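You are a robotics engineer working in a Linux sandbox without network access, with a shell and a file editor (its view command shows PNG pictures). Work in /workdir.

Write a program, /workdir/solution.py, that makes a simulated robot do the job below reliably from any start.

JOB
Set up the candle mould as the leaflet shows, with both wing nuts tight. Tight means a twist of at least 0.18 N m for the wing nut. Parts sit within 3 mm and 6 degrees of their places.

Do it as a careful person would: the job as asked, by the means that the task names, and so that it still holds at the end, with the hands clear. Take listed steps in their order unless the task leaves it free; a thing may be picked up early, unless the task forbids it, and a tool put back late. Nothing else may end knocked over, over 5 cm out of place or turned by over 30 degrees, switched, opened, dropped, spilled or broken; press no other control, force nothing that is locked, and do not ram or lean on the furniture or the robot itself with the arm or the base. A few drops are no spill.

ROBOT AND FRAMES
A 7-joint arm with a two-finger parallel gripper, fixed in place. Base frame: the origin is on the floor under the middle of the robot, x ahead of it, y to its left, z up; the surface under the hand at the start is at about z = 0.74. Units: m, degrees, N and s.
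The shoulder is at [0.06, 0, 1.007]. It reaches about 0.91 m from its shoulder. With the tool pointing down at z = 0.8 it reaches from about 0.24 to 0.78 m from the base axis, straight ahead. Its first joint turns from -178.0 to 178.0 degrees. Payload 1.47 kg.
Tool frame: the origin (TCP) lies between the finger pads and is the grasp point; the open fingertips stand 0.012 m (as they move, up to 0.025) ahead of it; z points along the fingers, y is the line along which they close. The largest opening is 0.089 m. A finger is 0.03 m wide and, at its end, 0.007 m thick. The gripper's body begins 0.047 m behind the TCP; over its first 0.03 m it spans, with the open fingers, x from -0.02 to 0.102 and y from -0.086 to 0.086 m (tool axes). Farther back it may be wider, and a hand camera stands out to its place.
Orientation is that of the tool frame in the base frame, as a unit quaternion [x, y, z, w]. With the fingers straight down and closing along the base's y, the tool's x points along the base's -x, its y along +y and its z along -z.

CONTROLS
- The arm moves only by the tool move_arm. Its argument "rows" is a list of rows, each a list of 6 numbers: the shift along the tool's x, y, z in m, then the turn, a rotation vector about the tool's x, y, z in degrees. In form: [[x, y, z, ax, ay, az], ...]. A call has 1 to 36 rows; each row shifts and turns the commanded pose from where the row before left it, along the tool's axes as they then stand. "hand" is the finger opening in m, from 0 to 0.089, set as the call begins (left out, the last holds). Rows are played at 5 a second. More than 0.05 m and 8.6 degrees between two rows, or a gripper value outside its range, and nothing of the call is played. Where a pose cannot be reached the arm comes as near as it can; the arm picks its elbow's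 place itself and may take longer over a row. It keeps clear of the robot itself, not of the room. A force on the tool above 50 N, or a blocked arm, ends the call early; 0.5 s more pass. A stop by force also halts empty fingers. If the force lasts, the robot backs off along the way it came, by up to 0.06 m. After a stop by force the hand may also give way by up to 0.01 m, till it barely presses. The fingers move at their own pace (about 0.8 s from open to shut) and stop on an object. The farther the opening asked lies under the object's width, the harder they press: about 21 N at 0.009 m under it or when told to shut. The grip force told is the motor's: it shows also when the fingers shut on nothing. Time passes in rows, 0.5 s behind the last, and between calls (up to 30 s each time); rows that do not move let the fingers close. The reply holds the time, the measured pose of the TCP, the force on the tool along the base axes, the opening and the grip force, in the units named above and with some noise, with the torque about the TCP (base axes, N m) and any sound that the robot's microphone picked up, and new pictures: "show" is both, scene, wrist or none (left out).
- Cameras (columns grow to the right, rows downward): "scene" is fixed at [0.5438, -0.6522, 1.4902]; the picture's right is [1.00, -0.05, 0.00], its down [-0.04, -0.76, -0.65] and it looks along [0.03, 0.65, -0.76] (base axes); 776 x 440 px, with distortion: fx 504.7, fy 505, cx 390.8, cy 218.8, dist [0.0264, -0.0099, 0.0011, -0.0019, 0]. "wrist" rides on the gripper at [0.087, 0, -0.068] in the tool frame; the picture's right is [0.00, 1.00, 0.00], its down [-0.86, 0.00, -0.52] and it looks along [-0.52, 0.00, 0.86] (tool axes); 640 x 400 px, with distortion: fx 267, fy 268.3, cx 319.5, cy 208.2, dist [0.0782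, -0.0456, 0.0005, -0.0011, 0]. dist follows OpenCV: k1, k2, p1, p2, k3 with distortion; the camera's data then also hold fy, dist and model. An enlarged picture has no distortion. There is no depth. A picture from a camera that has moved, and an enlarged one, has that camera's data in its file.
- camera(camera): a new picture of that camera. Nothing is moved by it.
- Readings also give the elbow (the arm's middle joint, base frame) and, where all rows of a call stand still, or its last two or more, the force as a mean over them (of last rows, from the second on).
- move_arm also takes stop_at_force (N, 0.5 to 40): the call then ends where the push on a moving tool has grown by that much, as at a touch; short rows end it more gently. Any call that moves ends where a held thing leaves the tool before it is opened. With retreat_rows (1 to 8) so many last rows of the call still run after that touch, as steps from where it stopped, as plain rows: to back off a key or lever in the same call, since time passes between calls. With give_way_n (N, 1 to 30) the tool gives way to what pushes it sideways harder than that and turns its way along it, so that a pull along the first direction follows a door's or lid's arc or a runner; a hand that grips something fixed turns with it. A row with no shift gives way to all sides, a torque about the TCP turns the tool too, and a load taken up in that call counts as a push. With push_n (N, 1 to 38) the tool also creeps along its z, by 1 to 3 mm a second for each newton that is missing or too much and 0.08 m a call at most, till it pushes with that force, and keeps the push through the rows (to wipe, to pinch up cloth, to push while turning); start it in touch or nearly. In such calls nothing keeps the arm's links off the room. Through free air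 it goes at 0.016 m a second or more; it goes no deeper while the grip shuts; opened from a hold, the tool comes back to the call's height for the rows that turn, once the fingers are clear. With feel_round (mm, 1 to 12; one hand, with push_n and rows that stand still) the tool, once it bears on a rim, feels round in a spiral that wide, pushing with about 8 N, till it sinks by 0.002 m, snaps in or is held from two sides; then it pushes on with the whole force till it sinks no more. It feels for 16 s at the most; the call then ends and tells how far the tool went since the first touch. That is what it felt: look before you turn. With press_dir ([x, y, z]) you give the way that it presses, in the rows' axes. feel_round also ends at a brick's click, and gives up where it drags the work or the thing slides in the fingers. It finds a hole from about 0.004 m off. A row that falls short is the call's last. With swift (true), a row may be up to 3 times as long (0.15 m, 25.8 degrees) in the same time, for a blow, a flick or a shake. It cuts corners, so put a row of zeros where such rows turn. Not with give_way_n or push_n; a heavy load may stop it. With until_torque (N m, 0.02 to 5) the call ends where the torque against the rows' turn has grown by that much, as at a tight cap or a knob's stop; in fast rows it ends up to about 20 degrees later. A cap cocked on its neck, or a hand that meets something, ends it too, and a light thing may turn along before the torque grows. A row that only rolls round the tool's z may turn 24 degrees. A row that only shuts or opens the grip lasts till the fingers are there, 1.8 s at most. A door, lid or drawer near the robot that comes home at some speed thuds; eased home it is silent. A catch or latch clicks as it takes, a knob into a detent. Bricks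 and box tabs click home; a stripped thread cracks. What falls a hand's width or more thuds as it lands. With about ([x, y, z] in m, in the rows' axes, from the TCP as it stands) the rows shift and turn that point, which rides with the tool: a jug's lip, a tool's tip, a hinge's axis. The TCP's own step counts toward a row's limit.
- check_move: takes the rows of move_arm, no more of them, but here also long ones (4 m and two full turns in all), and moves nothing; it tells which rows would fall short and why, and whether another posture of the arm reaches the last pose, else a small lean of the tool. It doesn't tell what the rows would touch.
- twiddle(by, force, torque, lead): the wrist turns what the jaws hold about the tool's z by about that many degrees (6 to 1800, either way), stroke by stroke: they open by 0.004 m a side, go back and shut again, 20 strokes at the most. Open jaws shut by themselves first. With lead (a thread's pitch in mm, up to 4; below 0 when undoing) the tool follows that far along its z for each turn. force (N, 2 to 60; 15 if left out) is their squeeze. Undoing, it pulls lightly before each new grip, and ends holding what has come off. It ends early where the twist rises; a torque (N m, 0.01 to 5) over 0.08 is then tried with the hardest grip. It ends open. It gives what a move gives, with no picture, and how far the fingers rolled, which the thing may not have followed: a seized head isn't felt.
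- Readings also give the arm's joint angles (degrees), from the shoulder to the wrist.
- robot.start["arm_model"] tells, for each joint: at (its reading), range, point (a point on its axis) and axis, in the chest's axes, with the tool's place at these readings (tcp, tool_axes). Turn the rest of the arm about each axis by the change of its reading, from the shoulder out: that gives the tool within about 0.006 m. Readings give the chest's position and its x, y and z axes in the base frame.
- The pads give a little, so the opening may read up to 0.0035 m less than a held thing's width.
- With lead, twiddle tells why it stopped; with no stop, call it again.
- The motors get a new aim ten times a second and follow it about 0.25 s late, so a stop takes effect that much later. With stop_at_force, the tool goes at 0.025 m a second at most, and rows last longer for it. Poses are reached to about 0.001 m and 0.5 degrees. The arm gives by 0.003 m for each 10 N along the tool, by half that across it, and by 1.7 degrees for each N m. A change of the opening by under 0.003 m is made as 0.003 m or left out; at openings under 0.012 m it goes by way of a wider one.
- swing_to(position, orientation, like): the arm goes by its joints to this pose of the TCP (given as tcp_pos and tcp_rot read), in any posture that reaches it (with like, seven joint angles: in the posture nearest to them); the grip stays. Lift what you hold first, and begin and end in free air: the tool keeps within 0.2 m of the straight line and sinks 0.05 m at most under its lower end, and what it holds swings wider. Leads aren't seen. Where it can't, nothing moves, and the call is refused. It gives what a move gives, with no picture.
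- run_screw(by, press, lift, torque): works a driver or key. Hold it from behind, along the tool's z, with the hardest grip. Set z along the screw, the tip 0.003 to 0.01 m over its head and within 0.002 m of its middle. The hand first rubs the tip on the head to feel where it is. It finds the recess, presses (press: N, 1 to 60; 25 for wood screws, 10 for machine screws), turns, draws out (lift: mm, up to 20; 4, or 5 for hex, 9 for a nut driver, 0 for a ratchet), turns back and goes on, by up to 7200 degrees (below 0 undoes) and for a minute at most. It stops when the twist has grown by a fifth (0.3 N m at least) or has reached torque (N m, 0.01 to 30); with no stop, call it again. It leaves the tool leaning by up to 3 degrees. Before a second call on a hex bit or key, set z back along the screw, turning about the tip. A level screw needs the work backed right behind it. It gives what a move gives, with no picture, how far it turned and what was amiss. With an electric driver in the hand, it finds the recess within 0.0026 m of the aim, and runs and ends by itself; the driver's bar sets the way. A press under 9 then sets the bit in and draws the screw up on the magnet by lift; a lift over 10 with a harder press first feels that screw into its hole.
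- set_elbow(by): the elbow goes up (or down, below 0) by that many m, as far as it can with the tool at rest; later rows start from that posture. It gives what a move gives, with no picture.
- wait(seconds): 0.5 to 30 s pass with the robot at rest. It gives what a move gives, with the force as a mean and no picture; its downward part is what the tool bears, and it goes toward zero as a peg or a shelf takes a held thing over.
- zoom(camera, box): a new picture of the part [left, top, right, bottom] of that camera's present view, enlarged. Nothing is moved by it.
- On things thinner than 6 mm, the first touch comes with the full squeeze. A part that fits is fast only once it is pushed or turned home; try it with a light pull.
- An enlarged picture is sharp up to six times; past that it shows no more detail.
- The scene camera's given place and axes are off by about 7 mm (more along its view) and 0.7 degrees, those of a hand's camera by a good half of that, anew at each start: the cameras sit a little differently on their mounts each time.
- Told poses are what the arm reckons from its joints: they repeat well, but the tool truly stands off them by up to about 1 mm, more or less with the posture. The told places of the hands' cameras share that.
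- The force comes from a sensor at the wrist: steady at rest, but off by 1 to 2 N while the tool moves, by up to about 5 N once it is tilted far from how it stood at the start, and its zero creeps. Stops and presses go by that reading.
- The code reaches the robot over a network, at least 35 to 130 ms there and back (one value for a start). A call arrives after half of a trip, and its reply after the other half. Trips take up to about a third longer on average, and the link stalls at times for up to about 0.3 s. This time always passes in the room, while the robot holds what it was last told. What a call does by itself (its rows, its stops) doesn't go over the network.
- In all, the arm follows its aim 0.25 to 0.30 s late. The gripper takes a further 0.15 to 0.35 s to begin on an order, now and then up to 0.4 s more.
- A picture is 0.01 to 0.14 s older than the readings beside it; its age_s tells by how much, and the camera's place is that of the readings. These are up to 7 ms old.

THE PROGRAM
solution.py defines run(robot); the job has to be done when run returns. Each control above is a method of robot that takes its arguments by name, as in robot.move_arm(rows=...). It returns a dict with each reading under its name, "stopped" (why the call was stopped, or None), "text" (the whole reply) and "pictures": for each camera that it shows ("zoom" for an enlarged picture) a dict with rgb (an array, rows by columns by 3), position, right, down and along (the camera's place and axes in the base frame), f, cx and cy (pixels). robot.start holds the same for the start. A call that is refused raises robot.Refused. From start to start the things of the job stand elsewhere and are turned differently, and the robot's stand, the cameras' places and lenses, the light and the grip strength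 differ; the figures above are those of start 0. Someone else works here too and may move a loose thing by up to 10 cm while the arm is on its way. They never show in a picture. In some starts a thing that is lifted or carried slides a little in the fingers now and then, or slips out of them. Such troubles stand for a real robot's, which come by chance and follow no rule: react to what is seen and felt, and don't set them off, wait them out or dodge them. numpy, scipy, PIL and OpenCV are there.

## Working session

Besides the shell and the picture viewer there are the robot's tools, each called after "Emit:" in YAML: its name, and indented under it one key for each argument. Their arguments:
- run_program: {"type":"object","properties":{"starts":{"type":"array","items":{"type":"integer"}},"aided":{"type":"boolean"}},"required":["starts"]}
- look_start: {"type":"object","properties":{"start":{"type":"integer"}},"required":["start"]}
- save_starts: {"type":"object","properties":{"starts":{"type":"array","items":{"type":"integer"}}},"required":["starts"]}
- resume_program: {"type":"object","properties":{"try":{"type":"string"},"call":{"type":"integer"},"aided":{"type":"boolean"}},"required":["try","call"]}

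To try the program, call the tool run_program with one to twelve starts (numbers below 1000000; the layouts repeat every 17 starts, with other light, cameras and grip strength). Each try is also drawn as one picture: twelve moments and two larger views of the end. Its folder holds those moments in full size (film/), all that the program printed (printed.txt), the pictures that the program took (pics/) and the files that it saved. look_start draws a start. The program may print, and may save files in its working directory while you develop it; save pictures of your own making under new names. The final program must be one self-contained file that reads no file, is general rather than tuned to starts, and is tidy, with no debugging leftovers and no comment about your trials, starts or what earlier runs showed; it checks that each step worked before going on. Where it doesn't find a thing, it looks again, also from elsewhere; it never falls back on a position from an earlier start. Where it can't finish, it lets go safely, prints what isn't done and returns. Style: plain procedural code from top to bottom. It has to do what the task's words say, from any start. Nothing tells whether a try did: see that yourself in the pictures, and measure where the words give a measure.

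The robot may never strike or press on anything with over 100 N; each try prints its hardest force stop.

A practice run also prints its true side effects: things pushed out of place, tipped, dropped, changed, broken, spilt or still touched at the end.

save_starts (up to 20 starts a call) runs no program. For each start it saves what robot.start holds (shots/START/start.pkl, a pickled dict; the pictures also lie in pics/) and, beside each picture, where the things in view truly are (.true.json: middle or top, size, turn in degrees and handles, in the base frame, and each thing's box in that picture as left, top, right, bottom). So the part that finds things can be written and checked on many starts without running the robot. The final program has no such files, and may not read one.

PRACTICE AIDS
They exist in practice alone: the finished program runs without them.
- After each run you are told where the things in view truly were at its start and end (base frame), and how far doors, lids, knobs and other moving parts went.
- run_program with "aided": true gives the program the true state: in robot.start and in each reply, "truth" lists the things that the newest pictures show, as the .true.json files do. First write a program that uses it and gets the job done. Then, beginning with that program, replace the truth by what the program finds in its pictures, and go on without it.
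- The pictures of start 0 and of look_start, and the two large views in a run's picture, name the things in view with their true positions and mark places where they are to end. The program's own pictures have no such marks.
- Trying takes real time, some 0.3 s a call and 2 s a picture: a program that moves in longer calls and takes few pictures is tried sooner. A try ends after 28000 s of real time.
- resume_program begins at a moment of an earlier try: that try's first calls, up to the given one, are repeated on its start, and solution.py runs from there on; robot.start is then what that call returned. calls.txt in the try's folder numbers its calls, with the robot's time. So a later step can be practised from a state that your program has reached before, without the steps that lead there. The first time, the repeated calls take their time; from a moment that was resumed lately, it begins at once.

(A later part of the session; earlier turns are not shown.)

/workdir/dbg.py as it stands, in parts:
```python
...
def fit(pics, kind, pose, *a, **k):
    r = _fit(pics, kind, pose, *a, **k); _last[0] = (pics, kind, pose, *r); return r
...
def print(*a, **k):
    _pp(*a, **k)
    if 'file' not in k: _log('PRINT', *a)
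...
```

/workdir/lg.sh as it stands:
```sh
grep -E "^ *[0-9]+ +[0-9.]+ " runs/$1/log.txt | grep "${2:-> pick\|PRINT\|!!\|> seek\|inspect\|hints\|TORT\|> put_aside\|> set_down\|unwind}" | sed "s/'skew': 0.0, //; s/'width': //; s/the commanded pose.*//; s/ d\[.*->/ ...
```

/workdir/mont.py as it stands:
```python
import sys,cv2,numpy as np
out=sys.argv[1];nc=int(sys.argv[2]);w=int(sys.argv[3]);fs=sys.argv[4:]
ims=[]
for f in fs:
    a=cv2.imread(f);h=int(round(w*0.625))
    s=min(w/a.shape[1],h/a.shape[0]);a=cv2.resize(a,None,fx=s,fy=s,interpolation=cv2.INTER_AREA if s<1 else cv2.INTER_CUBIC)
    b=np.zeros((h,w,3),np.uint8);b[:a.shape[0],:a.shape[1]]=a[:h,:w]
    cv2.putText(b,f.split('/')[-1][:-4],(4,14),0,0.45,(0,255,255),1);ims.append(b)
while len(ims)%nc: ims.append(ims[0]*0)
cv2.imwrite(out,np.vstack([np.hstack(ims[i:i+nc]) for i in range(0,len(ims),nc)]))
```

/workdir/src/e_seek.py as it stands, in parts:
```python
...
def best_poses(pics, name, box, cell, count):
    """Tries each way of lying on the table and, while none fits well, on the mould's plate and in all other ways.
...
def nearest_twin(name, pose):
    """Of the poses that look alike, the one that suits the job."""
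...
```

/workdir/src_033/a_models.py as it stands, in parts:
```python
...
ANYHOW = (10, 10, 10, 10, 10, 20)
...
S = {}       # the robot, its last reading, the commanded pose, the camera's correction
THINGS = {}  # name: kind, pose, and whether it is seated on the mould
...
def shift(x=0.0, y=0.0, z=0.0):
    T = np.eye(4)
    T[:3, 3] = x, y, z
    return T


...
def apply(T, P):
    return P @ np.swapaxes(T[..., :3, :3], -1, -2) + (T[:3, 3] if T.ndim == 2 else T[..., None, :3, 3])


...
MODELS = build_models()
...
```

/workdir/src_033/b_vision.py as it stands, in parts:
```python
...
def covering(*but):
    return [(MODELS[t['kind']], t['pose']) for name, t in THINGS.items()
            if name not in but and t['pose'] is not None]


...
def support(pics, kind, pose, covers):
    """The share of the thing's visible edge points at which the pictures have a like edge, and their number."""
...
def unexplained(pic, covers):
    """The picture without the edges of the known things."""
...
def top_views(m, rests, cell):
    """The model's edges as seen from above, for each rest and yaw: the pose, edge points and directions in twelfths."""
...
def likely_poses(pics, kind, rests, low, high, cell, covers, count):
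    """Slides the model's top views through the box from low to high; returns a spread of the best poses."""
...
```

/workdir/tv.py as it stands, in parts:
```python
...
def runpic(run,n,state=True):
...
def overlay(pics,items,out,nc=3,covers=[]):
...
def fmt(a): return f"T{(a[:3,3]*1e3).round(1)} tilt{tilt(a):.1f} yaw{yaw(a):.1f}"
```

```bash
cd /workdir; echo == 173; n=$(grep -n "does not sit right" runs/034_start173/log.txt | head -1 | cut -d: -f1); sed -n "$((n-42)),$((n+3))p" runs/034_start173/log.txt | grep -v "elbow" | sed 's/= None z.*g[0-9.]* J/J/' | cut -c1-190; echo == 180; n=$(grep -n "steps farther" runs/034_start180/log.txt | head -1 | cut -d: -f1); sed -n "$((n-10)),$((n+3))p" runs/034_start180/log.txt | cut -c1-190
```

```text
== 173
 133  244.7  refresh six-sided pin pic42 share 0.91 d[ 0.  -0.   0.1] r[0.  0.  0.1] T[ 606.1 -118.4  768.5] tilt0.2 yaw-29.9 NOW [ 606.1 -118.4  768.5]
 133  244.7  < look_over six-sided pin = True [0.0003 0.0003 0.3251]
 133  244.7  > pick square pin {'width': 0.005, 'cost': 0.004, 'total': 0.004}final>seat
 134  249.8    < travel T[676.9 186.6 884.8] tilt180.0 yaw58.0 J[0, 40, 24, 75, -17, 66, -32]
 135  249.8    refresh block pic43 share 0.92 d[ 0.2  0.3 -0. ] r[ 0. -0. -0.] T[677.1 186.9 740.1] tilt0.1 yaw87.9 NOW [677.1 186.9 740.1]
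 136  249.8    refresh square pin pic44 share 0.89 d[ 0.1 -0.1 -0.1] r[-0.1  0.1  0. ] T[677.2 186.8 744.1] tilt0.1 yaw87.9 NOW [677.2 186.8 744.1]
 136  249.8    refresh square pin pic44 share 0.89 d[-0. -0. -0.] r[ 0. -0.  0.] T[677.2 186.8 744. ] tilt0.1 yaw87.9 NOW [677.2 186.8 744. ]
 138  253.3    < sink 0.0300 6 0.0050 [   0.    0. 1000.] = False z834.7 err[0.2 0.3 0.1] F[0.1, -0.2, 0.0] w0.0209 g0.1 J[0, 44, 23, 78, -18, 60, -31]
 139  254.8    < set_hand 0.0000 J[0, 44, 23, 78, -18, 60, -31]
 140  256.8  < pick = True 
 140  256.8  > insert square pin T[ 0.  0. 13.] tilt0.0 yaw30.0
 141  261.1    < travel T[606.  -50.2 902.6] tilt180.0 yaw0.1 J[-17, 18, 13, 104, -4, 57, -2]
 142  261.1    < measure_load pic45 = True pic45 share 0.88 d[ 0. -0.  0.] r[ 0.  0. -0.] T[604.1 -50.2 812.1] tilt0.3 yaw29.9 held [-0.5  0.1 90. ] vs plan [-0.5  0.1 -0.6] [ 0.  -0.2  0.2]
 142  261.1    refresh square seal pic45 share 0.45 d[ 0.1 -0.5  0. ] r[-0.  0. -0.] T[605.4 -52.7 755.2] tilt0.2 yaw-0.1 NOW [605.5 -50.  755.2]
 144  263.5    < measure_load pic46 = True pic46 share 0.89 d[0. 0. 0.] r[ 0.   0.  -0.1] T[605.1 -49.1 791.5] tilt0.3 yaw29.8 held [-0.4  0.1 90.3] vs plan [-0.4  0.1 -0.3] [ 0.  -0.2  0.3]
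 144  263.5    refresh square seal pic46 share 0.74 d[ 0.2 -0.   0. ] r[0. 0. 0.] T[605.7 -50.  755.2] tilt0.2 yaw-0.0 NOW [605.7 -50.  755.2]
 146  266.3    stop 4 stopped in row 8: the force on the tool changed by as much as was asked; the commanded pose now lies on the row's line, as far along as the tool got
 146  268.5    < sink 0.0170 4 0.0015 = True z866.4 err[0.6 0.1 0. ] F[-0.1, -0.4, -0.3] w0.0048 g20.1 J[-16, 21, 13, 106, -5, 52, -1]
 147  271.3    < sink 0.0212 20 0.0020 = False z852.9 err[ 2.8 -0.   7.7] F[-1.6, -0.6, 10.5] w0.0048 g19.8 J[-16, 22, 12, 107, -6, 50, -1]
 148  271.3    < measure_load pic47 = True pic47 share 0.65 d[-0.3 -0.  -0.3] r[-0.   0.2  0.1] T[608.6 -49.6 758.6] tilt0.3 yaw29.9 held [-1.  -0.1 94.3] vs plan [-1.  -0.1  3.7] [ 0.1 -0.6
 151  275.5    < measure_load pic48 = True pic48 share 0.85 d[ 0.9 -0.1  1.4] r[-0.1 -0.5 -0.3] T[602.4 -49.5 795.8] tilt0.2 yaw29.7 held [-4.4  0.3 91. ] vs plan [-4.4  0.3  0.4] [-0.2 -0.4
 151  275.5    refresh square seal pic48 share 0.78 d[ 0. -0.  0.] r[ 0. -0.  0.] T[605.7 -50.  755.3] tilt0.2 yaw0.0 NOW [605.7 -50.  755.3]
 153  278.3    stop 4 stopped in row 9: the force on the tool changed by as much as was asked; the commanded pose now lies on the row's line, as far along as the tool got
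 153  280.8    < sink 0.0170 4 0.0015 = True z864.4 err[0.2 0.3 0. ] F[0.0, -0.3, 0.6] w0.0048 g20.3 J[-16, 22, 12, 105, -5, 52, -2]
 154  283.4    < sink 0.0184 20 0.0020 = False z854.6 err[2.9 0.3 8.6] F[0.2, -0.1, 10.3] w0.0048 g19.9 J[-16, 23, 12, 106, -6, 50, -1]
 155  283.4    < measure_load pic49 = True pic49 share 0.68 d[-0.1  0.   0.2] r[0.  0.1 0. ] T[609.2 -49.8 760.4] tilt0.3 yaw30.5 held [-4.7  0.4 94.1] vs plan [-4.7  0.4  3.5] [ 0.  -0.5  0
 158  287.6    < measure_load pic50 = True pic50 share 0.53 d[ 0.5 -0.1  0.6] r[-0.1 -0.3 -0.1] T[597.4 -49.3 795.2] tilt6.1 yaw29.6 held [-12.7   0.1  91.1] vs plan [-12.7   0.1   0.5] [-0.
 158  287.6    refresh square seal pic50 share 0.79 d[-0.  0.  0.] r[ 0. -0.  0.] T[605.7 -50.  755.3] tilt0.2 yaw0.0 NOW [605.7 -50.  755.3]
 160  293.3    < sink 0.0170 4 0.0015 = False z857.9 err[0.1 0.  0.6] F[0.2, -0.3, 0.0] w0.0048 g20.1 J[-17, 19, 12, 113, -5, 41, -2]
 161  293.3    < measure_load pic51 = True pic51 share 0.80 d[ 0.1 -0.   0.1] r[-0.  -0.  -0.1] T[604.1 -50.3 765.1] tilt0.9 yaw29.0 held [-15.1   0.1  91.7] vs plan [-15.1   0.1   1.1] [-0.
 162  296.4    < set_hand 0.0208 J[-17, 19, 12, 113, -5, 41, -2]
 164  297.8  refresh square seal pic52 share 0.83 d[-0.1 -0.1  0.1] r[ 0. -0. -0.] T[605.6 -50.  755.4] tilt0.2 yaw-0.0 NOW [605.6 -50.  755.4]
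 164  297.8  refresh square pin pic52 share 0.19 d[-2.6 -1.6  1.4] r[-1.2  2.5  0.1] T[603.  -51.7 769.8] tilt2.9 yaw30.1 NOW [605.6 -50.1 768.4]
 164  297.8  < look_over square pin = False [0.0000 0.0000 0.0000]
 165  301.9  < travel T[ 584.8 -127.3  935.5] tilt150.0 yaw74.8 J[-43, 19, 21, 102, 25, 66, -109]
 166  301.9  refresh square seal pic53 share 0.90 d[ 0.1 -0.1  0. ] r[-0.  -0.   0.1] T[605.7 -50.2 755.4] tilt0.2 yaw0.1 NOW [605.7 -50.2 755.4]
 166  301.9  refresh square pin pic53 share 0.16 d[0.9 4.6 4.1] r[ 3.5 -0.7  0. ] T[606.6 -45.5 772.5] tilt3.6 yaw30.0 NOW [605.7 -50.2 768.4]
 166  301.9  < look_over square pin = False [0.0000 0.0000 0.0000]
 167  306.2  < travel T[569.9 -46.9 956. ] tilt170.0 yaw-5.3 J[-23, 1, 18, 119, 0, 48, 0]
 168  306.2  refresh square seal pic54 share 0.87 d[-0.2 -0.1 -0.3] r[-0.  0.  0.] T[605.5 -50.2 755.1] tilt0.2 yaw0.1 NOW [605.5 -50.2 755.1]
 168  306.2  refresh square pin pic54 share 0.11 d[-4.1 -0.1  4.2] r[ 0.2  3.1 -0. ] T[601.4 -50.3 772.3] tilt3.3 yaw30.1 NOW [605.5 -50.2 768.1]
 168  306.2  < look_over square pin = False [0.0000 0.0000 0.0000]
 168  306.2  PRINT trying again: the square pin does not sit right
 168  306.2  > recover square pin
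 168  306.2    > seek square pin
 169  307.9      < travel T[583.6 -48.  973.6] tilt170.0 yaw-5.2 J[-23, 3, 18, 114, -1, 51, 0]
== 180
 236  471.4  < look_over round tube = True [0.0002 -0.0004 0.4768]
 236  471.4  > pick six-sided tube {'width': 0.053, 'cost': 8.338, 'total': 11.097}move
 238  477.4    < travel T[862.4 349.8 873.9] tilt130.0 yaw21.2 = None z872.9 err[-0.3  0.2 -0.9] F[0.1, -1.3, 1.0] w0.0683 g0.2 J[25, 71, -3, 43, 0, 15, 4]
 239  477.4    refresh six-sided tube pic77 share 0.79 d[-0.4  0.5 -0. ] r[-0.1  0.1  0.2] T[873.5 354.8 741.5] tilt0.1 yaw51.4 NOW [873.5 354.8 741.5]
 239  477.4    refresh six-sided tube pic77 share 0.79 d[-0. -0. -0.] r[-0.  0.  0.] T[873.5 354.7 741.5] tilt0.2 yaw51.4 NOW [873.5 354.7 741.5]
 241  480.9    < sink 0.0300 6 0.0050 [   0.    0. 1000.] = False z823.1 err[-0.1 -0.4 -0.8] F[0.1, -1.0, 1.0] w0.0683 g0.0 J[25, 78, -3, 38, 0, 12, 4]
 242  482.3    < set_hand 0.0411 = None z823.5 err[-0.1 -0.2 -0.4] F[0.0, -0.7, 1.6] w0.053 g27.1 J[25, 78, -3, 38, 0, 12, 4]
 243  484.4  < pick = True 
 243  484.4  > set_down T[415.1 205.  741.6] tilt0.0 yaw150.0
 244  484.4    !! stopped in row 7: the held thing left the tool; the commanded pose is now the measured one ['stopped in row 7: the held thing left the tool; the commanded pose is now the m
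 246  488.3  PRINT trying again: row 1 steps farther than a row can; nothing moved
 246  488.3  > set_down T[415.1 205.  741.6] tilt0.0 yaw150.0
 247  488.3    elbow {'by': 0.023172813863201462} [6.0, 39.3, 20.2, 96.5, 18.4, 13.9, -50.3] [0.281, 0.042, 1.202]
 248  493.2  PRINT trying again: the six-sided tube slipped out of the fingers
```

```bash
cd /workdir && sh lg.sh 034_start180 "" 200 | tail -34; echo == 300;  sh lg.sh 034_start300 "" 200 | tail -9; echo == 303;  sh lg.sh 034_start303 "" 200 | tail -18
```

```text
 537 1178.0  PRINT trying again: the second nut slipped out of the fingers
 537 1178.0    > seek second nut
 545 1199.5      < hints [pic163 pic164 pic165 pic166] second nut arr = [[ 570.  -156.6  751.4] [583.7 -82.1 741.2] [ 586.3 -164.   741.6] [648.3 -82.  741.6]] 
 545 1199.5      > unwind
 551 1241.2      < inspect second nut [ 570.  -156.6  751.4] = True pic168 share 0.76 -> T[ 570.2 -156.9  740.4] tilt0.4 yaw-16.4 TRUE [605. 169. 881.] [ 569. -156.  750.]
 560 1259.4  > pick second nut {0.04, 'cost': 0.608, 'total': 1.67}final>seat
 568 1273.9    !! stopped in row 7: the held thing left the tool; 
 569 1277.7  PRINT trying again: the second nut slipped out of the fingers
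 569 1277.7    > seek second nut
 577 1294.3      < hints [pic174 pic175 pic176 pic177] second nut arr = [[643.9 -71.  748.2] [653.  -86.  741.6] [573.  -98.  741.6] [663.   -6.  741.6]] 
 581 1333.2      < inspect second nut [643.9 -71.  748.2] = False pic179 share 0.21 d[-1.  -0.3 -0.5] r[ 4.  -2.5  1.4] T[656.2 -67.9 749. ] tilt110.3 yaw-92.2 TRUE [605. 169. 881.] [ 610. -178.  840.
 583 1341.5      !! None ['out of reach, approached as far as the arm can: row 1']
 587 1351.6      < inspect second nut [653.  -86.  741.6] = False pic181 share 0.15 d[ 1.1 -1.1 -0.3] r[-5.3  1.6 -3.2] T[642.7 -90.  767. ] tilt91.8 yaw52.8 TRUE [605. 169. 881.] [ 618. -192.  840.]
 591 1367.8      < inspect second nut [573.  -98.  741.6] = False pic183 share 0.15 d[-0.3 -0.3 -0.1] r[3.5 2.3 2.6] T[573.5 -92.8 772.4] tilt91.8 yaw91.6 TRUE [605. 169. 881.] [ 532. -202.  840.]
 595 1386.9      < inspect second nut [663.   -6.  741.6] = False pic185 share 0.10 d[-1.1 -0.7 -1.7] r[ 5.5 -6.8  2.2] T[651.4  -7.3 773.8] tilt101.3 yaw88.9 TRUE [605. 169. 881.] [ 634. -159.  930.]
 611 1416.7      < hints [pic186 pic187 pic188 pic189] second nut arr = [[316.  164.  741.6] [622.  696.  741.6] [458.  696.  741.6]] 
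 616 1425.8      < inspect second nut [316.  164.  741.6] = False pic194 share 0.06 d[ 0.6 -0.2  0.3] r[ 2.1 -1.8 -1.5] T[328.6 142.3 749. ] tilt73.9 yaw-82.8 TRUE [605. 169. 881.] [363.  59. 842.]
 620 1440.0      < inspect second nut [622.  696.  741.6] = False pic196 share 0.27 d[-0.4  0.7  1.2] r[-2.5 -1.   0. ] T[631.6 718.3 771.1] tilt88.5 yaw79.3 TRUE [605. 169. 881.] [617. 581. 841.]
 624 1451.5      < inspect second nut [458.  696.  741.6] = False pic198 share 0.25 d[ 1.5  1.5 -2. ] r[0.9 0.5 5.3] T[453.6 691.5 757.1] tilt71.3 yaw163.7 TRUE [605. 169. 881.] [471. 581. 841.]
 632 1480.1      < hints [pic199 pic200 pic201 pic202] second nut arr = [[585.6 -83.1 738.9] [645.  -71.7 747.2] [ 447.  -178.   741.6] [ 477.  -160.   741.6]] 
 632 1480.1      > unwind
 638 1520.9      < inspect second nut [585.6 -83.1 738.9] = False pic204 share 0.14 d[-1.1  0.9 -0.9] r[-0.6 -0.4  2.3] T[599.2 -78.6 745.6] tilt90.7 yaw57.6 TRUE [605. 169. 881.] [ 551. -193.  842.]
 642 1536.6      < inspect second nut [645.  -71.7 747.2] = False pic206 share 0.16 d[-0.5  1.1 -1.6] r[-3.9 -4.2  4.5] T[627.6 -41.8 767.9] tilt68.6 yaw170.8 TRUE [605. 169. 881.] [ 614. -183.  841.]
 646 1551.0      < inspect second nut [ 447.  -178.   741.6] = False pic208 share 0.06 d[-0.3 -0.   1.9] r[-4.   3.6 -1.1] T[ 428.1 -169.3  766.7] tilt147.4 yaw93.4 TRUE [605. 169. 881.] [ 384. -274. 
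 650 1565.2      < inspect second nut [ 477.  -160.   741.6] = False pic210 share 0.06 d[-1.2 -1.   1.5] r[ 2.4 -1.5 -1.2] T[ 494.8 -178.3  781.9] tilt141.8 yaw54.0 TRUE [605. 169. 881.] [ 420. -260. 
 658 1591.4      < hints [pic211 pic212 pic213 pic214] second nut arr = [[585.  -83.2 740.5] [645.  -70.6 741.6] [509.    8.  741.6] [537.  -24.  741.6]] 
 662 1629.6      < inspect second nut [585.  -83.2 740.5] = False pic216 share 0.25 d[ 0.3  2.7 -3.7] r[ 5.7 -2.7 -2.6] T[590.1 -84.5 736.1] tilt21.8 yaw-179.6 TRUE [605. 169. 881.] [ 547. -193.  838.
 666 1645.6      < inspect second nut [645.  -70.6 741.6] = False pic218 share 0.15 d[-0.7  0.1 -2. ] r[-3.1 -2.4 -1.4] T[652.7 -40.  770.5] tilt86.5 yaw22.5 TRUE [605. 169. 881.] [ 611. -181.  838.]
 670 1662.2      < inspect second nut [509.    8.  741.6] = False pic220 share 0.07 d[ 0.2 -1.  -0.2] r[ 1.4  1.2 -4.3] T[538.1  14.9 762.4] tilt106.9 yaw-171.8 TRUE [605. 169. 881.] [ 491. -106.  839
 674 1677.8      < inspect second nut [537.  -24.  741.6] = False pic222 share 0.11 d[1.9 0.3 3.5] r[ 2.  -3.2  2.2] T[559.8 -40.1 743.2] tilt20.2 yaw112.2 TRUE [605. 169. 881.] [ 511. -136.  839.]
 674 1677.8  PRINT giving up: the second nut was not found
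 676 1686.2  !! None ['heard: thud']
 676 1690.3  PRINT not in place: second nut - not tight: first nut, second nut
 676 1690.3  PRINT calls 676 pics 223 cpu 516 time 1690.3 ['second nut'] [0, 0]
== 300
 313  580.0    !! None ['heard: thud']
 313  581.5    TORTURE bridge 5 9 T[604.2  -0.3 938.5] tilt180.0 yaw-90.3
 314  582.9  PRINT trying again: the bridge slipped out of the fingers
 314  582.9    > seek bridge
 322  602.2      < hints [pic96 pic97 pic98 pic99] bridge arr = [[667.4  -4.2 746.4] [667.   17.1 746.4] [ 664.4 -134.3  739.3] [662.4 123.7 739.3]] 
 326  612.6      < inspect bridge [667.4  -4.2 746.4] = True pic101 share 0.85 -> T[667.3  -3.9 739.8] tilt0.2 yaw91.1 TRUE [668.  -3. 747.]
 330  621.2  PRINT giving up: the bridge lies where the hand cannot take it
 331  625.0  PRINT not in place: bridge, first nut, second nut - not tight: first nut, second nut
 331  625.0  PRINT calls 331 pics 104 cpu 103 time 625.0 ['bridge', 'first nut', 'second nut'] [0, 0]
== 303
 361  740.6      > unwind
 365  750.2      < inspect bridge [409.  376.4 747. ] = True pic115 share 0.90 -> T[408.8 376.5 740.1] tilt0.9 yaw56.9 TRUE [409. 377. 747.]
 365  750.2  > pick bridge {0.02, 'cost': 0.001, 'total': 4.742}final>seat
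 379  779.6    !! stopped in row 5: the held thing left the tool; 
 380  782.7  PRINT trying again: the bridge slipped out of the fingers
 380  782.7    > seek bridge
 390  804.0      < hints [pic119 pic120 pic121 pic122] bridge arr = [[600.9 -51.2 872. ] [656.3 -51.9 750. ] [705.8 -38.1 740. ] [715.8  69.9 740. ]] 
 397  843.0      < inspect bridge [600.9 -51.2 872. ] = False pic125 share 0.19 d[-1.4  0.1 -7.2] r[ 3.9  0.  -0.1] T[579.5 -34.1 854.7] tilt90.0 yaw89.9 TRUE [603. -51. 873.]
 407  888.5      < inspect bridge [656.3 -51.9 750. ] = False pic129 share 0.15 d[-2.3  0.2 -2.6] r[-1.   2.7 -0.5] T[663.4 -73.6 735.2] tilt27.2 yaw-82.7 TRUE [603. -51. 873.]
 411  905.1      < inspect bridge [705.8 -38.1 740. ] = False pic131 share 0.14 d[-2.1  3.3 -1.3] r[-2.3  1.1 -0.7] T[688.7 -42.1 780.8] tilt89.0 yaw-93.3 TRUE [603. -51. 873.]
 415  919.9      < inspect bridge [715.8  69.9 740. ] = False pic133 share 0.08 d[-3.5 -2.3 -3.2] r[ 4.7  8.3 -0.8] T[696.9  85.2 760.8] tilt80.5 yaw-112.2 TRUE [603. -51. 873.]
 429  946.3      < hints [pic134 pic135 pic136 pic137] bridge arr = [[664.5 -41.1 747. ] [480. 602. 740.] [802. 614. 740.] [694. 604. 740.]] 
 437  981.7      < inspect bridge [664.5 -41.1 747. ] = False pic144 share 0.20 d[-0.8 -0.1 -6.8] r[-0.  -2.1  0.6] T[649.7 -36.2 745.2] tilt87.9 yaw90.6 TRUE [603. -51. 873.]
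 447 1020.9      < inspect bridge [480. 602. 740.] = False pic148 share 0.20 d[-0.2  3.1  2.6] r[ 7.  -3.7  0.5] T[473.4 608.4 760.1] tilt97.1 yaw-1.8 TRUE [603. -51. 873.]
 451 1034.6      < inspect bridge [802. 614. 740.] = True pic150 share 0.71 -> T[798.3 611.2 750.7] tilt99.3 yaw-0.3 TRUE [603. -51. 873.]
 459 1056.5  PRINT giving up: the bridge lies where the hand cannot take it
 460 1059.7  PRINT not in place: bridge, first nut, second nut - not tight: first nut, second nut
 460 1059.7  PRINT calls 460 pics 155 cpu 269 time 1059.7 ['bridge', 'first nut', 'second nut'] [0, 0]
```

```bash
cd /workdir && grep "^ 244" runs/034_start180/log.txt | head -2 | cut -c1-500; grep -n "" runs/034_start180/log.txt | awk '$2>=560 && $2<=612' | grep "travel\|set_hand\|sink\|measure\|!!" | sed 's/err\[[^]]*\]//' | cut -c1-175 | head -24; python3 mont.py m.png 3 560 runs/034_start180/v/172.jpg runs/034_start180/v/174.jpg runs/034_start180/v/186.jpg runs/034_start303/v/123.jpg runs/034_start303/v/124.jpg runs/034_start300/v/101.jpg
```

```text
 244  484.4    !! stopped in row 7: the held thing left the tool; the commanded pose is now the measured one ['stopped in row 7: the held thing left the tool; the commanded pose is now the measured one']
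599: 561 1264.6    < travel T[ 570.1 -157.   817.3] tilt179.6 yaw-106.4 = None z816.9  F[0.4, -0.7, 0.8] w0.0503 g0.1 J[7, 25, -26, 112, 16, 45, 77]
602: 564 1267.7    < sink 0.0260 6 0.0050 [   0.    0. 1000.] = False z771.7  F[0.0, -0.3, 1.1] w0.0503 g0.0 J[6, 30, -24, 113, 19, 39, 76]
604: 565 1270.4    < sink 0.0100 2.5000 0.0010 [   0.    0. 1000.] = True z764.3  F[-0.2, -0.3, 1.3] w0.0503 g0.1 J[5, 31, -24, 113, 20, 38, 75]
605: 566 1271.9    < set_hand 0.0280 = None z765.8  F[0.1, -0.5, 3.7] w0.0394 g26.7 J[5, 31, -24, 113, 20, 39, 76]
608: 568 1273.9    !! stopped in row 7: the held thing left the tool; the commanded pose is now the measured one ['stopped in row 7: the held thing left the tool; the commande
612: 570 1281.2      < travel T[ 565.2 -113.1  974.9] tilt170.0 yaw-12.6 = None z974.7  F[0.6, -0.5, 0.4] w0.0286 g2.3 J[7, 1, -20, 116, 0, 51, 0]
613: 572 1285.8      < travel T[ 532.9 -247.9  923.5] tilt135.0 yaw67.4 = None z923.3  F[0.8, -1.0, 0.5] w0.0286 g1.6 J[-29, 27, -18, 95, 48, 85, -130]
614: 574 1292.3      < travel T[492.2 -14.1 923.5] tilt135.0 yaw-47.6 = None z924.1  F[0.7, -0.6, 0.3] w0.0286 g2.2 J[-12, -14, 21, 149, -63, 35, 108]
615: 576 1294.3      < travel T[504.4  12.3 910.6] tilt130.0 yaw-57.6 = None z911.2  F[0.4, -0.3, 0.6] w0.0286 g2.0 J[-10, -3, 30, 140, -65, 53, 124]
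617: 578 1328.1      < travel T[653.6 -72.1 913.4] tilt175.0 yaw-6.9 = None z913.4  F[0.3, -0.4, 0.7] w0.0286 g2.2 J[-24, 33, 24, 81, -13, 72, 8]
618: 580 1333.2      < travel T[ 616.1 -162.3  818.3] tilt135.0 yaw73.1 = None z817.8  F[0.7, -1.0, 0.8] w0.0286 g2.3 J[-66, 51, 46, 93, 10, 57, -109]
621: 583 1341.5      !! None ['out of reach, approached as far as the arm can: row 1']
622: 584 1346.6      < travel T[662.7 -87.4 913.4] tilt175.0 yaw-8.3 = None z913.1  F[0.1, -0.7, 0.1] w0.0286 g1.8 J[-12, 34, 6, 78, -3, 73, 2]
623: 586 1351.6      < travel T[ 623.1 -176.7  818.3] tilt135.0 yaw71.7 = None z818.0  F[0.4, -1.2, 0.5] w0.0286 g1.8 J[-54, 46, 29, 89, 26, 62, -117]
625: 588 1363.2      < travel T[533.1 -90.4 861.2] tilt170.0 yaw-10.8 = None z860.8  F[0.6, -0.7, 0.4] w0.0286 g2.3 J[-30, 5, 20, 133, -3, 31, 2]
626: 590 1367.8      < travel T[ 539.1 -187.2  818.3] tilt135.0 yaw69.2 = None z818.4  F[0.6, -0.8, 0.7] w0.0286 g1.9 J[-66, 35, 33, 108, 29, 58, -125]
628: 592 1380.9      < travel T[640.6  16.9 910.4] tilt170.0 yaw-45.6 = None z909.9  F[0.1, -0.7, 0.4] w0.0286 g2.2 J[-10, 20, 16, 102, -16, 52, 59]
629: 594 1386.9      < travel T[ 637.7 -141.5  908.8] tilt135.0 yaw79.4 = None z907.9  F[0.5, -1.0, 0.8] w0.0286 g2.1 J[-61, 47, 47, 82, 11, 71, -105]
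632: 598 1400.6      < travel T[ 447.7  -54.5 1006.3] tilt160.0 yaw-8.0 0.0000 = None z1005.6  F[0.1, -1.2, 0.3] w0.0279 g19.6 J[-37, -35, 26, 145, 22, 48, -17]
633: 600 1403.1      < travel T[ 346.3 -267.  1006.3] tilt160.0 yaw-43.0 0.0000 = None z1005.9  F[0.6, -0.2, 0.5] w0.0279 g19.6 J[-59, -32, 14, 145, 11, 46, -9]
634: 602 1405.7      < travel T[ 527.5 -451.5 1001.6] tilt155.0 yaw-44.0 0.0000 = None z1001.1  F[0.3, -0.8, 0.5] w0.0272 g19.6 J[-62, 17, 20, 99, -9, 39, 6]
635: 604 1408.6      < travel T[ 670.7 -222.3 1001.6] tilt155.0 yaw-20.0 0.0000 = None z1001.5  F[0.5, -1.0, 0.1] w0.0272 g19.7 J[-46, 19, 30, 98, -14, 40, 8]
636: 606 1411.2      < travel T[ 708.3   45.3 1001.6] tilt155.0 yaw4.0 0.0000 = None z1001.8  F[0.3, -1.0, 0.6] w0.0272 g19.5 J[-29, 20, 38, 98, -19, 41, 12]
637: 608 1414.0      < travel T[ 633.8  305.1 1001.6] tilt155.0 yaw28.0 0.0000 = None z1001.4  F[0.7, -1.1, 0.5] w0.0272 g19.7 J[-11, 22, 46, 98, -25, 42, 16]
```

View /workdir/m.png

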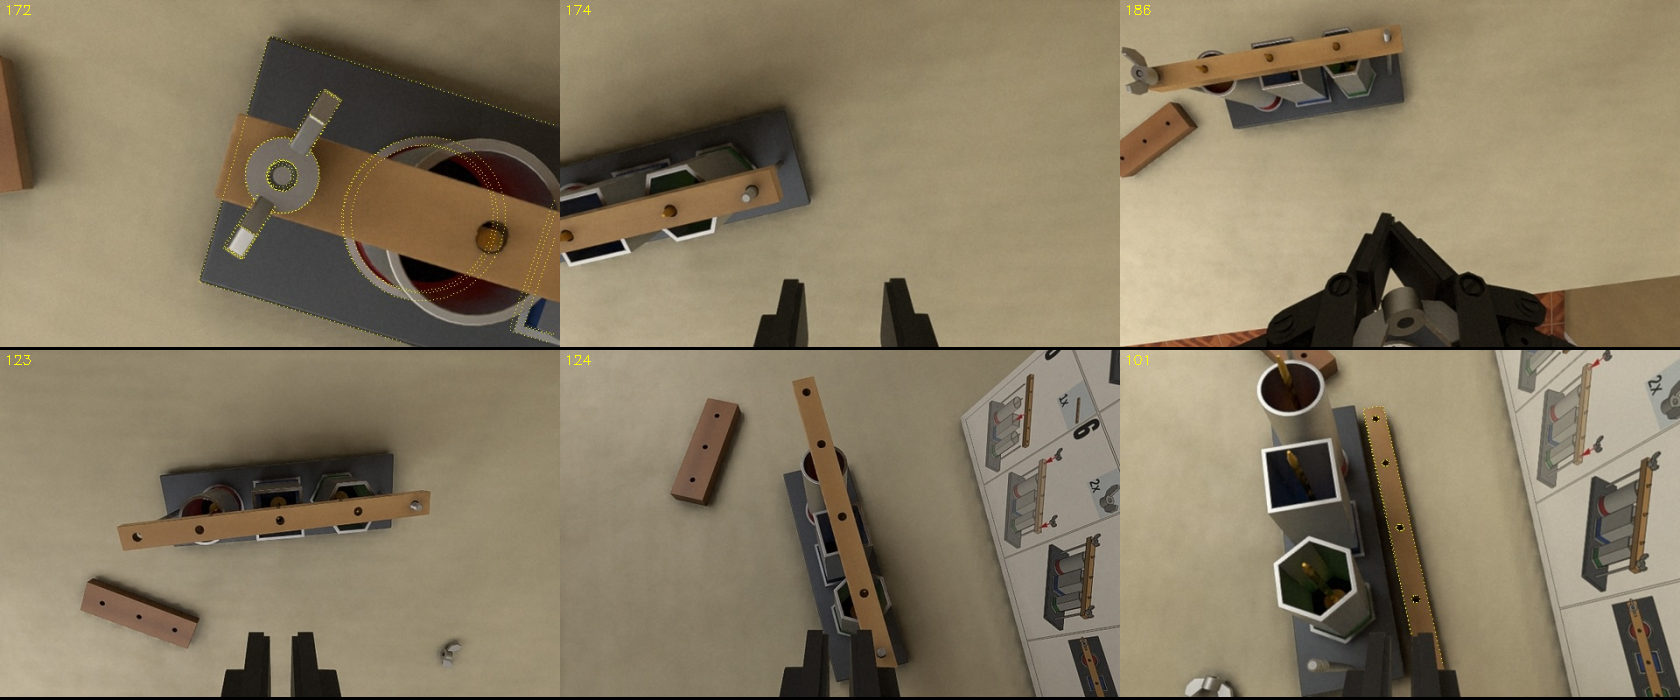

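```bash
cd /workdir && cat > q6.py <<'E'
from tv import *
run='034_start303'
pics=[runpic(run,n) for n in (123,124,125)]
point=np.array([.6009,-.0512,.872])
for k in (2,3):
    t=time.time();F=best_poses(pics[:k],'bridge',point+[[-0.022],[0.022]],0.003,16)
    print(k,time.time()-t,[(fmt(p),round(s,2)) for p,s in F[:4]])
seat=THINGS['base']['pose']@THINGS['bridge']['at']
for z in np.arange(0,0.028,0.005):
    p,s=fit(pics[:2],'bridge',shift(z=z)@seat,(1,1,3,3,3,3),0.004,covering('bridge'));print(z,fmt(p),s,support(pics[:2],'bridge',p,covering('bridge')),support(pics[:2],'bridge',p,[]))
print([t for t in pics[0]['truth'] if 'bridge' in t['name']])
P=[runpic(run,n) for n in (149,150)]
overlay(P+pics[:2],[('bridge',p)],'m.png',2)
E
python3 q6.py; python3 mont.py m.png 2 640 runs/034_start303/v/149.jpg runs/034_start303/v/150.jpg
```

```text
2 5.644623041152954 [('T[592.1 -39.9 884.7] tilt85.1 yaw88.2', np.float64(0.31)), ('T[594.1 -73.2 883.5] tilt78.6 yaw-94.5', np.float64(0.28)), ('T[581.3 -27.8 896.4] tilt101.3 yaw95.3', np.float64(0.28)), ('T[589.1 -73.8 859.1] tilt78.6 yaw-98.1', np.float64(0.27))]
3 7.234758615493774 [('T[590.9 -45.8 870.4] tilt78.9 yaw-90.0', np.float64(0.33)), ('T[593.3 -50.7 870.9] tilt91.3 yaw-89.9', np.float64(0.33)), ('T[607.9 -62.1 861.1] tilt94.7 yaw-89.5', np.float64(0.29)), ('T[593.  -39.6 883.9] tilt91.2 yaw89.3', np.float64(0.26))]
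0.0 T[604.2 -51.2 858.9] tilt0.6 yaw-90.7 0.4617616761535263 (np.float64(0.4617616761535263), 615) (np.float64(0.44578891943306154), 645)
0.005 T[603.5 -50.6 864.6] tilt4.4 yaw-90.2 0.6005515398483053 (np.float64(0.6005515398483053), 639) (np.float64(0.5893599511689823), 657)
0.01 T[603.2 -50.6 866.6] tilt6.4 yaw-90.0 0.8348751504044513 (np.float64(0.8348751504044513), 643) (np.float64(0.8183468357000627), 663)
0.015 T[603.2 -50.6 866.7] tilt6.4 yaw-90.0 0.8269270597998389 (np.float64(0.8269270597998389), 644) (np.float64(0.8092004046277566), 663)
0.02 T[603.2 -50.7 866.9] tilt6.3 yaw-90.0 0.8133015028002767 (np.float64(0.8133015028002767), 646) (np.float64(0.7978439002852855), 666)
0.025 T[604.3 -51.4 876.9] tilt3.9 yaw-89.0 0.4666108438909419 (np.float64(0.4666108438909419), 689) (np.float64(0.4666108438909419), 689)
[{'name': 'wick bridge', 'centre': [0.603, -0.051, 0.873], 'size': [0.266, 0.02, 0.014], 'yaw': 90.0, 'tilt': 7, 'foot_top_z': [0.85, 0.896]}]
```

View /workdir/m.png

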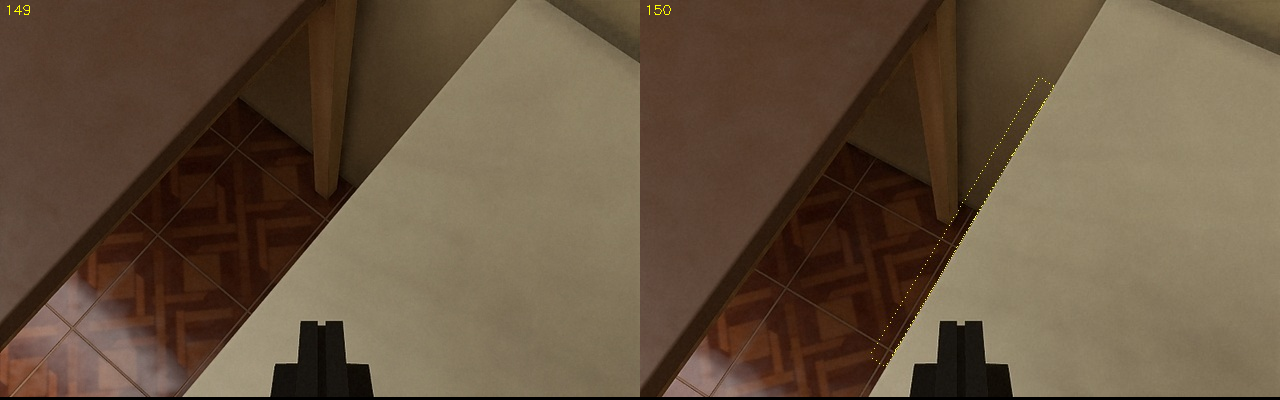

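```bash
cd /workdir && cat > q6.py <<'E'
from tv import *
run='034_start303'
pics=[runpic(run,n) for n in (119,120,121,122)]
point=np.array([*apply(THINGS['bridge']['last'],MODELS['bridge']['middle'])[:2],S['table']+0.02])
box=point + [[-0.14, -0.14, -0.016], [0.14, 0.14, 0.13]]
t=time.time();F=best_poses(pics,'bridge',box,0.004,12)
print(time.time()-t,[(fmt(p),round(s,2)) for p,s in F[:4]])
pics=[runpic(run,n) for n in (123,124)]
p,s=fit(pics,'bridge',F[0][0],ANYHOW,0.005,covering('bridge'));print(fmt(p),s)
E
python3 q6.py; cat ins.py; cat hs.py | head -40; cat cover.py | head -60
```

```text
12.93573260307312 [('T[607.9 -51.3 872.2] tilt91.7 yaw-90.4', np.float64(0.27)), ('T[649.3 -51.8 750. ] tilt90.0 yaw89.4', np.float64(0.26)), ('T[663.3 -56.4 750. ] tilt90.0 yaw-90.6', np.float64(0.26)), ('T[650.  -57.8 760.6] tilt92.1 yaw-86.6', np.float64(0.24))]
T[607.9 -50.7 870.4] tilt99.4 yaw-90.0 0.360564222102951
import sys,pickle,re,glob,os
src=sys.argv[1]; kinds=sys.argv[2].split(','); 
exec(open('tv.py').read().replace("f'src/{n}.py'","f'%s/{n}.py'"%src))
for d in sorted(glob.glob('runs/0[23]*_start*')):
    if d<'runs/026' or not os.path.exists(d+'/pics.pkl') or not os.path.exists(d+'/log.txt'): continue
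    _runs.clear()
    for mm in re.finditer(r'< inspect (.*?) \[\s*(\S+)\s+(\S+)\s+([^\s\]]+)\s*\] = (True|False) pic(\d+) share (\S+)',open(d+'/log.txt').read()):
        name,n1=mm[1],int(mm[6])
        if name.split()[-1] not in kinds or (d.endswith('175') and n1>80): continue
        pics=[runpic(d[5:],n) for n in (n1-1,n1)]
        rad=MODELS[THINGS[name]['kind']]['radius']; pt=np.array([float(mm[i])/1e3 for i in (2,3,4)]); pt[2]=max(pt[2],S['table']+min(rad,.04)-.012)
        t=time.time(); pose,share=best_poses(pics,name,pt+[[-.022],[.022]],np.clip(rad/20,.0013,.003),16)[0]
        print(d[5:8],d[-3:],n1,mm[5][0],mm[7],'| %.2f'%share,(apply(pose,MODELS[THINGS[name]['kind']]['middle'])*1e3).round().astype(int),pose[:3,2].round(1),'%.0fs'%(time.time()-t),flush=True)
import sys,pickle,re
src=sys.argv[1]; kinds=sys.argv[2].split(','); part,parts=map(int,sys.argv[3].split('/'))
exec(open('tv.py').read().replace("f'src/{n}.py'","f'%s/{n}.py'"%src))
cases=[c for c in pickle.load(open('cases.pkl','rb')) if c[1].split()[-1] in kinds]
cases=cases[part*len(cases)//parts:(part+1)*len(cases)//parts]
for run,name,n0,n1,tries in cases:
    if run not in _runs: _runs.clear()
    pics=[runpic(run,n) for n in range(n0,n0+4)]
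    R=_runs[run]; thing=THINGS[name]; m=MODELS[thing['kind']]
    if n1+1>=len(R) or thing['last'] is None: continue
    T=R[n1+1]['things'][name]['last']; true=apply(T,m['middle'])
    if run=='032_start173' and name=='round pin': true=np.array([.601,.02,.782])
    point = np.array([*apply(thing['last'], m['middle'])[:2], S['table'] + 0.02])
    bx=point + [[-0.14, -0.14, -0.016], [0.14, 0.14, 0.13]]
    t=time.time(); fits=best_poses(pics,name,bx,np.clip(m['radius'] / 15, 0.002, 0.004), 12)
    ok=[norm(apply(p,m['middle'])-true)<0.02 for p,s in fits]
    good=max([s for (p,s),o in zip(fits,ok) if o],default=0); bad=max([s for (p,s),o in zip(fits,ok) if not o],default=0)
    print(run,name,n0,'z%.0f'%(true[2]*1e3),'good %.2f bad %.2f'%(good,bad),'MISS' if good<=bad else '','%.0fs'%(time.time()-t),flush=True)
exec(open('tv.py').read())
from collections import Counter
D=pickle.load(open('data/drops102.pkl','rb'))+pickle.load(open('data/drops110.pkl','rb'))
def stage(i):
    d=D[i];list_things()
    for k,t in d['things'].items(): THINGS[k].update({a:b for a,b in t.items() if a in ('pose','last','on','done')})
    S.update(table=TABLE,held=None,mount_error=np.eye(4));THINGS[d['name']].update(pose=d['pose'],last=d['pose'],on=None,moved=False);return d['name']
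def how(i):
    d=D[i];n=stage(i);m=MODELS[THINGS[n]['kind']];c=apply(d['pose'],m['middle']);b=apply(inv(THINGS['base']['pose']),c)
    return f"{i} L{d['layout']%17} {n} c{(c*1e3).round()} base{(b*1e3).round()} tilt{tilt(d['pose']):.0f} low{(corners_of(n)[:,2].min()-TABLE)*1e3:.0f}"
if __name__=='__main__':
    part,key=int(sys.argv[1]),sys.argv[2].split(',');C=Counter();t0=time.time()
    idx=[int(a) for a in sys.argv[3:]] or [i for i,d in enumerate(D) if d['name'].split()[-1] in key]
    for i in idx[part::2]:
        n=stage(i);k=n.split()[-1]
        if on_its_way_in(n): C[k,'in']+=1;continue
        p=plan_for(n)
        r='none' if not p else 'final' if 'seat' in p else 'spare' if p['use']=='spare' else 'move';C[k,r]+=1
        if r=='none' or len(sys.argv)>3: print(how(i),r,p and (round(p['cost'],1),p['width'],round(180-tilt(THINGS[n]['pose']@p['pose']))),flush=True)
    print(sorted(C.items()),round(time.time()-t0))
```

```bash
cd /workdir && cat > q6.py <<'E'
from tv import *
run='034_start303'
pics=[runpic(run,n) for n in (123,124)]
seat=THINGS['base']['pose']@THINGS['bridge']['at']
true,s=fit(pics[:2],'bridge',shift(z=.012)@seat,(1,1,3,3,3,3),0.004,covering('bridge'))
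print(fmt(true),apply(true,MODELS['bridge']['middle']),true[:3,0],true[:3,1])
point=np.array([.6009,-.0512,.872]);box=point+[[-0.022],[0.022]]
covers=covering('bridge')
U=[unexplained(p,covers) for p in pics]
m=MODELS['bridge']
L=likely_poses(U,'bridge',m['leans'],*box,0.003,covering(*THINGS.keys()-{'leaflet'}),40)
for i,p in enumerate(L):
    q,s=fit(U,'bridge',nearest_twin('bridge',p),ANYHOW,0.0075,covers)
    print(i,(apply(p,m['middle'])*1e3).round(),p[:3,0].round(2),p[:3,2].round(2),round(s,2))
print(support(U,'bridge',true,covers))
E
python3 q6.py
```

```text
T[603.2 -50.7 866.6] tilt6.4 yaw-90.0 [ 0.603 -0.051  0.874] [ 0.001 -0.994 -0.11 ] [ 1.    -0.002  0.018]
0 [609. -31. 892.] [-0.05  0.94 -0.34] [1.   0.06 0.  ] 0.26
1 [600. -43. 892.] [ 0.04  0.99 -0.14] [ 1.   -0.04  0.  ] 0.31
2 [588. -43. 868.] [0. 1. 0.] [ 1. -0.  0.] 0.17
3 [600. -58. 892.] [0.04 1.   0.  ] [ 1.   -0.04  0.  ] 0.23
4 [585. -55. 868.] [-0.01 -0.98 -0.21] [-1.    0.01  0.  ] 0.27
5 [606. -49. 880.] [-0.04  1.    0.  ] [1.   0.04 0.  ] 0.15
6 [585. -73. 862.] [-0.09 -0.84 -0.53] [-0.99  0.1   0.  ] 0.27
7 [582. -64. 850.] [-0.03 -0.96 -0.28] [-1.    0.03  0.  ] 0.25
8 [591. -31. 892.] [-0.09  0.91 -0.41] [1.  0.1 0. ] 0.28
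9 [588. -31. 868.] [-0. -1.  0.] [-1.  0.  0.] 0.23
10 [591. -37. 880.] [-0.04  0.91 -0.41] [1.   0.05 0.  ] 0.12
11 [588. -73. 874.] [-0.09 -0.88 -0.47] [-1.   0.1  0. ] 0.28
12 [585. -43. 850.] [0.04 1.   0.  ] [ 1.   -0.04  0.  ] 0.18
13 [600. -61. 862.] [-0.03 -0.96 -0.28] [-1.    0.03  0.  ] 0.23
14 [594. -70. 892.] [-0.09  0.88 -0.47] [1.  0.1 0. ] 0.23
15 [609. -70. 892.] [-0.04  1.    0.  ] [1.   0.04 0.  ] 0.13
16 [588. -31. 850.] [ 0.03  0.98 -0.21] [ 1.   -0.03  0.  ] 0.19
17 [615. -58. 880.] [ 0.09 -0.99 -0.07] [-1.   -0.09  0.  ] 0.14
18 [591. -52. 856.] [-0.12 -0.95 -0.28] [-0.99  0.13  0.  ] 0.15
19 [621. -46. 862.] [ 0.09  0.84 -0.53] [ 0.99 -0.1   0.  ] 0.18
20 [621. -49. 850.] [ 0.18 -0.86 -0.47] [-0.9   0.05 -0.44] 0.13
21 [618. -70. 880.] [ 0.09  0.88 -0.47] [ 1.  -0.1  0. ] 0.21
22 [603. -67. 874.] [-0.   -0.99 -0.14] [-0.5  -0.12  0.86] 0.36
23 [618. -46. 880.] [ 0.26 -0.84 -0.47] [-0.96 -0.29  0.  ] 0.13
24 [600. -31. 874.] [-0.   -1.   -0.07] [-0.5   0.06 -0.86] 0.36
25 [621. -61. 862.] [ 0.09 -0.84 -0.53] [-0.99 -0.1   0.  ] 0.35
26 [606. -31. 892.] [-0.03  0.96 -0.28] [1.   0.03 0.  ] 0.24
27 [591. -49. 886.] [0.09 1.   0.  ] [ 0.86 -0.08 -0.5 ] 0.15
28 [612. -49. 892.] [ 0.09 -1.    0.  ] [-0.86 -0.08 -0.5 ] 0.15
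29 [621. -61. 850.] [ 0.17 -0.83 -0.53] [-0.98 -0.2   0.  ] 0.14
30 [621. -31. 862.] [ 0.3  -0.86 -0.41] [-0.95 -0.33  0.  ] 0.13
31 [621. -37. 850.] [ 0.18 -0.86 -0.47] [-0.9   0.05 -0.44] 0.16
32 [606. -73. 862.] [ 0.09 -0.84 -0.53] [-0.99 -0.1   0.  ] 0.18
33 [609. -55. 856.] [ 0.05 -0.88 -0.47] [-0.88  0.18 -0.44] 0.33
34 [585. -43. 862.] [-0. -1.  0.] [-1.  0.  0.] 0.27
35 [579. -52. 856.] [-0.08 -0.88 -0.47] [-0.84  0.31 -0.44] 0.16
36 [618. -61. 892.] [-0.13  0.99 -0.07] [0.99 0.13 0.  ] 0.14
37 [585. -73. 862.] [-0.   -0.99 -0.14] [-1.  0.  0.] 0.25
38 [606. -49. 880.] [ 0.04 -1.    0.  ] [-1.   -0.04  0.  ] 0.14
39 [600. -43. 892.] [ 0.06  0.96 -0.28] [ 1.   -0.06  0.  ] 0.28
(np.float64(0.537101463801384), 643)
```

```bash
cd /workdir && cat >> q6.py <<'E'
print('flat only')
L=likely_poses(U,'bridge',m['leans'][::6],*box,0.003,covering(*THINGS.keys()-{'leaflet'}),8)
for i,p in enumerate(L):
    q,s=fit(U,'bridge',nearest_twin('bridge',p),ANYHOW,0.0075,covers)
    print(i,(apply(p,m['middle'])*1e3).round(),p[:3,0].round(2),p[:3,2].round(2),round(s,2))
for r in m['leans'][:6]:
    pose,P,D=next(top_views(m,[r],0.003)); print(len(P),np.bincount(D,minlength=12))
ims=[]
for p in U:
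    a=p['rgb'][:,:,::-1].copy(); a[(p['field']==0).all(2)]=(255,0,0); ims.append(a)
cv2.imwrite('m.png',np.hstack(ims))
E
python3 q6.py | tail -15
```

```text
flat only
0 [603. -52. 874.] [-0.01 -0.99 -0.14] [-0.   -0.14  0.99] 0.55
1 [603. -34. 874.] [0. 1. 0.] [0. 0. 1.] 0.38
2 [606. -37. 892.] [-0.06  0.99 -0.14] [-0.01  0.14  0.99] 0.21
3 [606. -52. 892.] [-0.04  1.   -0.07] [-0.    0.07  1.  ] 0.32
4 [603. -64. 862.] [-0.01 -0.99 -0.14] [-0.   -0.14  0.99] 0.36
5 [603. -67. 874.] [-0.02 -0.98 -0.21] [-0.   -0.21  0.98] 0.38
6 [603. -52. 874.] [-0.   -1.   -0.07] [-0.   -0.07  1.  ] 0.54
7 [600. -64. 892.] [ 0.04  0.96 -0.28] [0.01 0.28 0.96] 0.29
94 [56  6  3  0  4  4  4  4  5  0  4  4]
119 [83  0  4  5  0  3  6  0  0  2  9  7]
115 [92  3  4  0  0  2  4  3  0  0  4  3]
67 [64  0  0  0  0  0  3  0  0  0  0  0]
113 [90  4  4  0  0  1  4  0  0  0  5  5]
121 [84  4  6  0  0  6  5  4  0  6  0  6]
```

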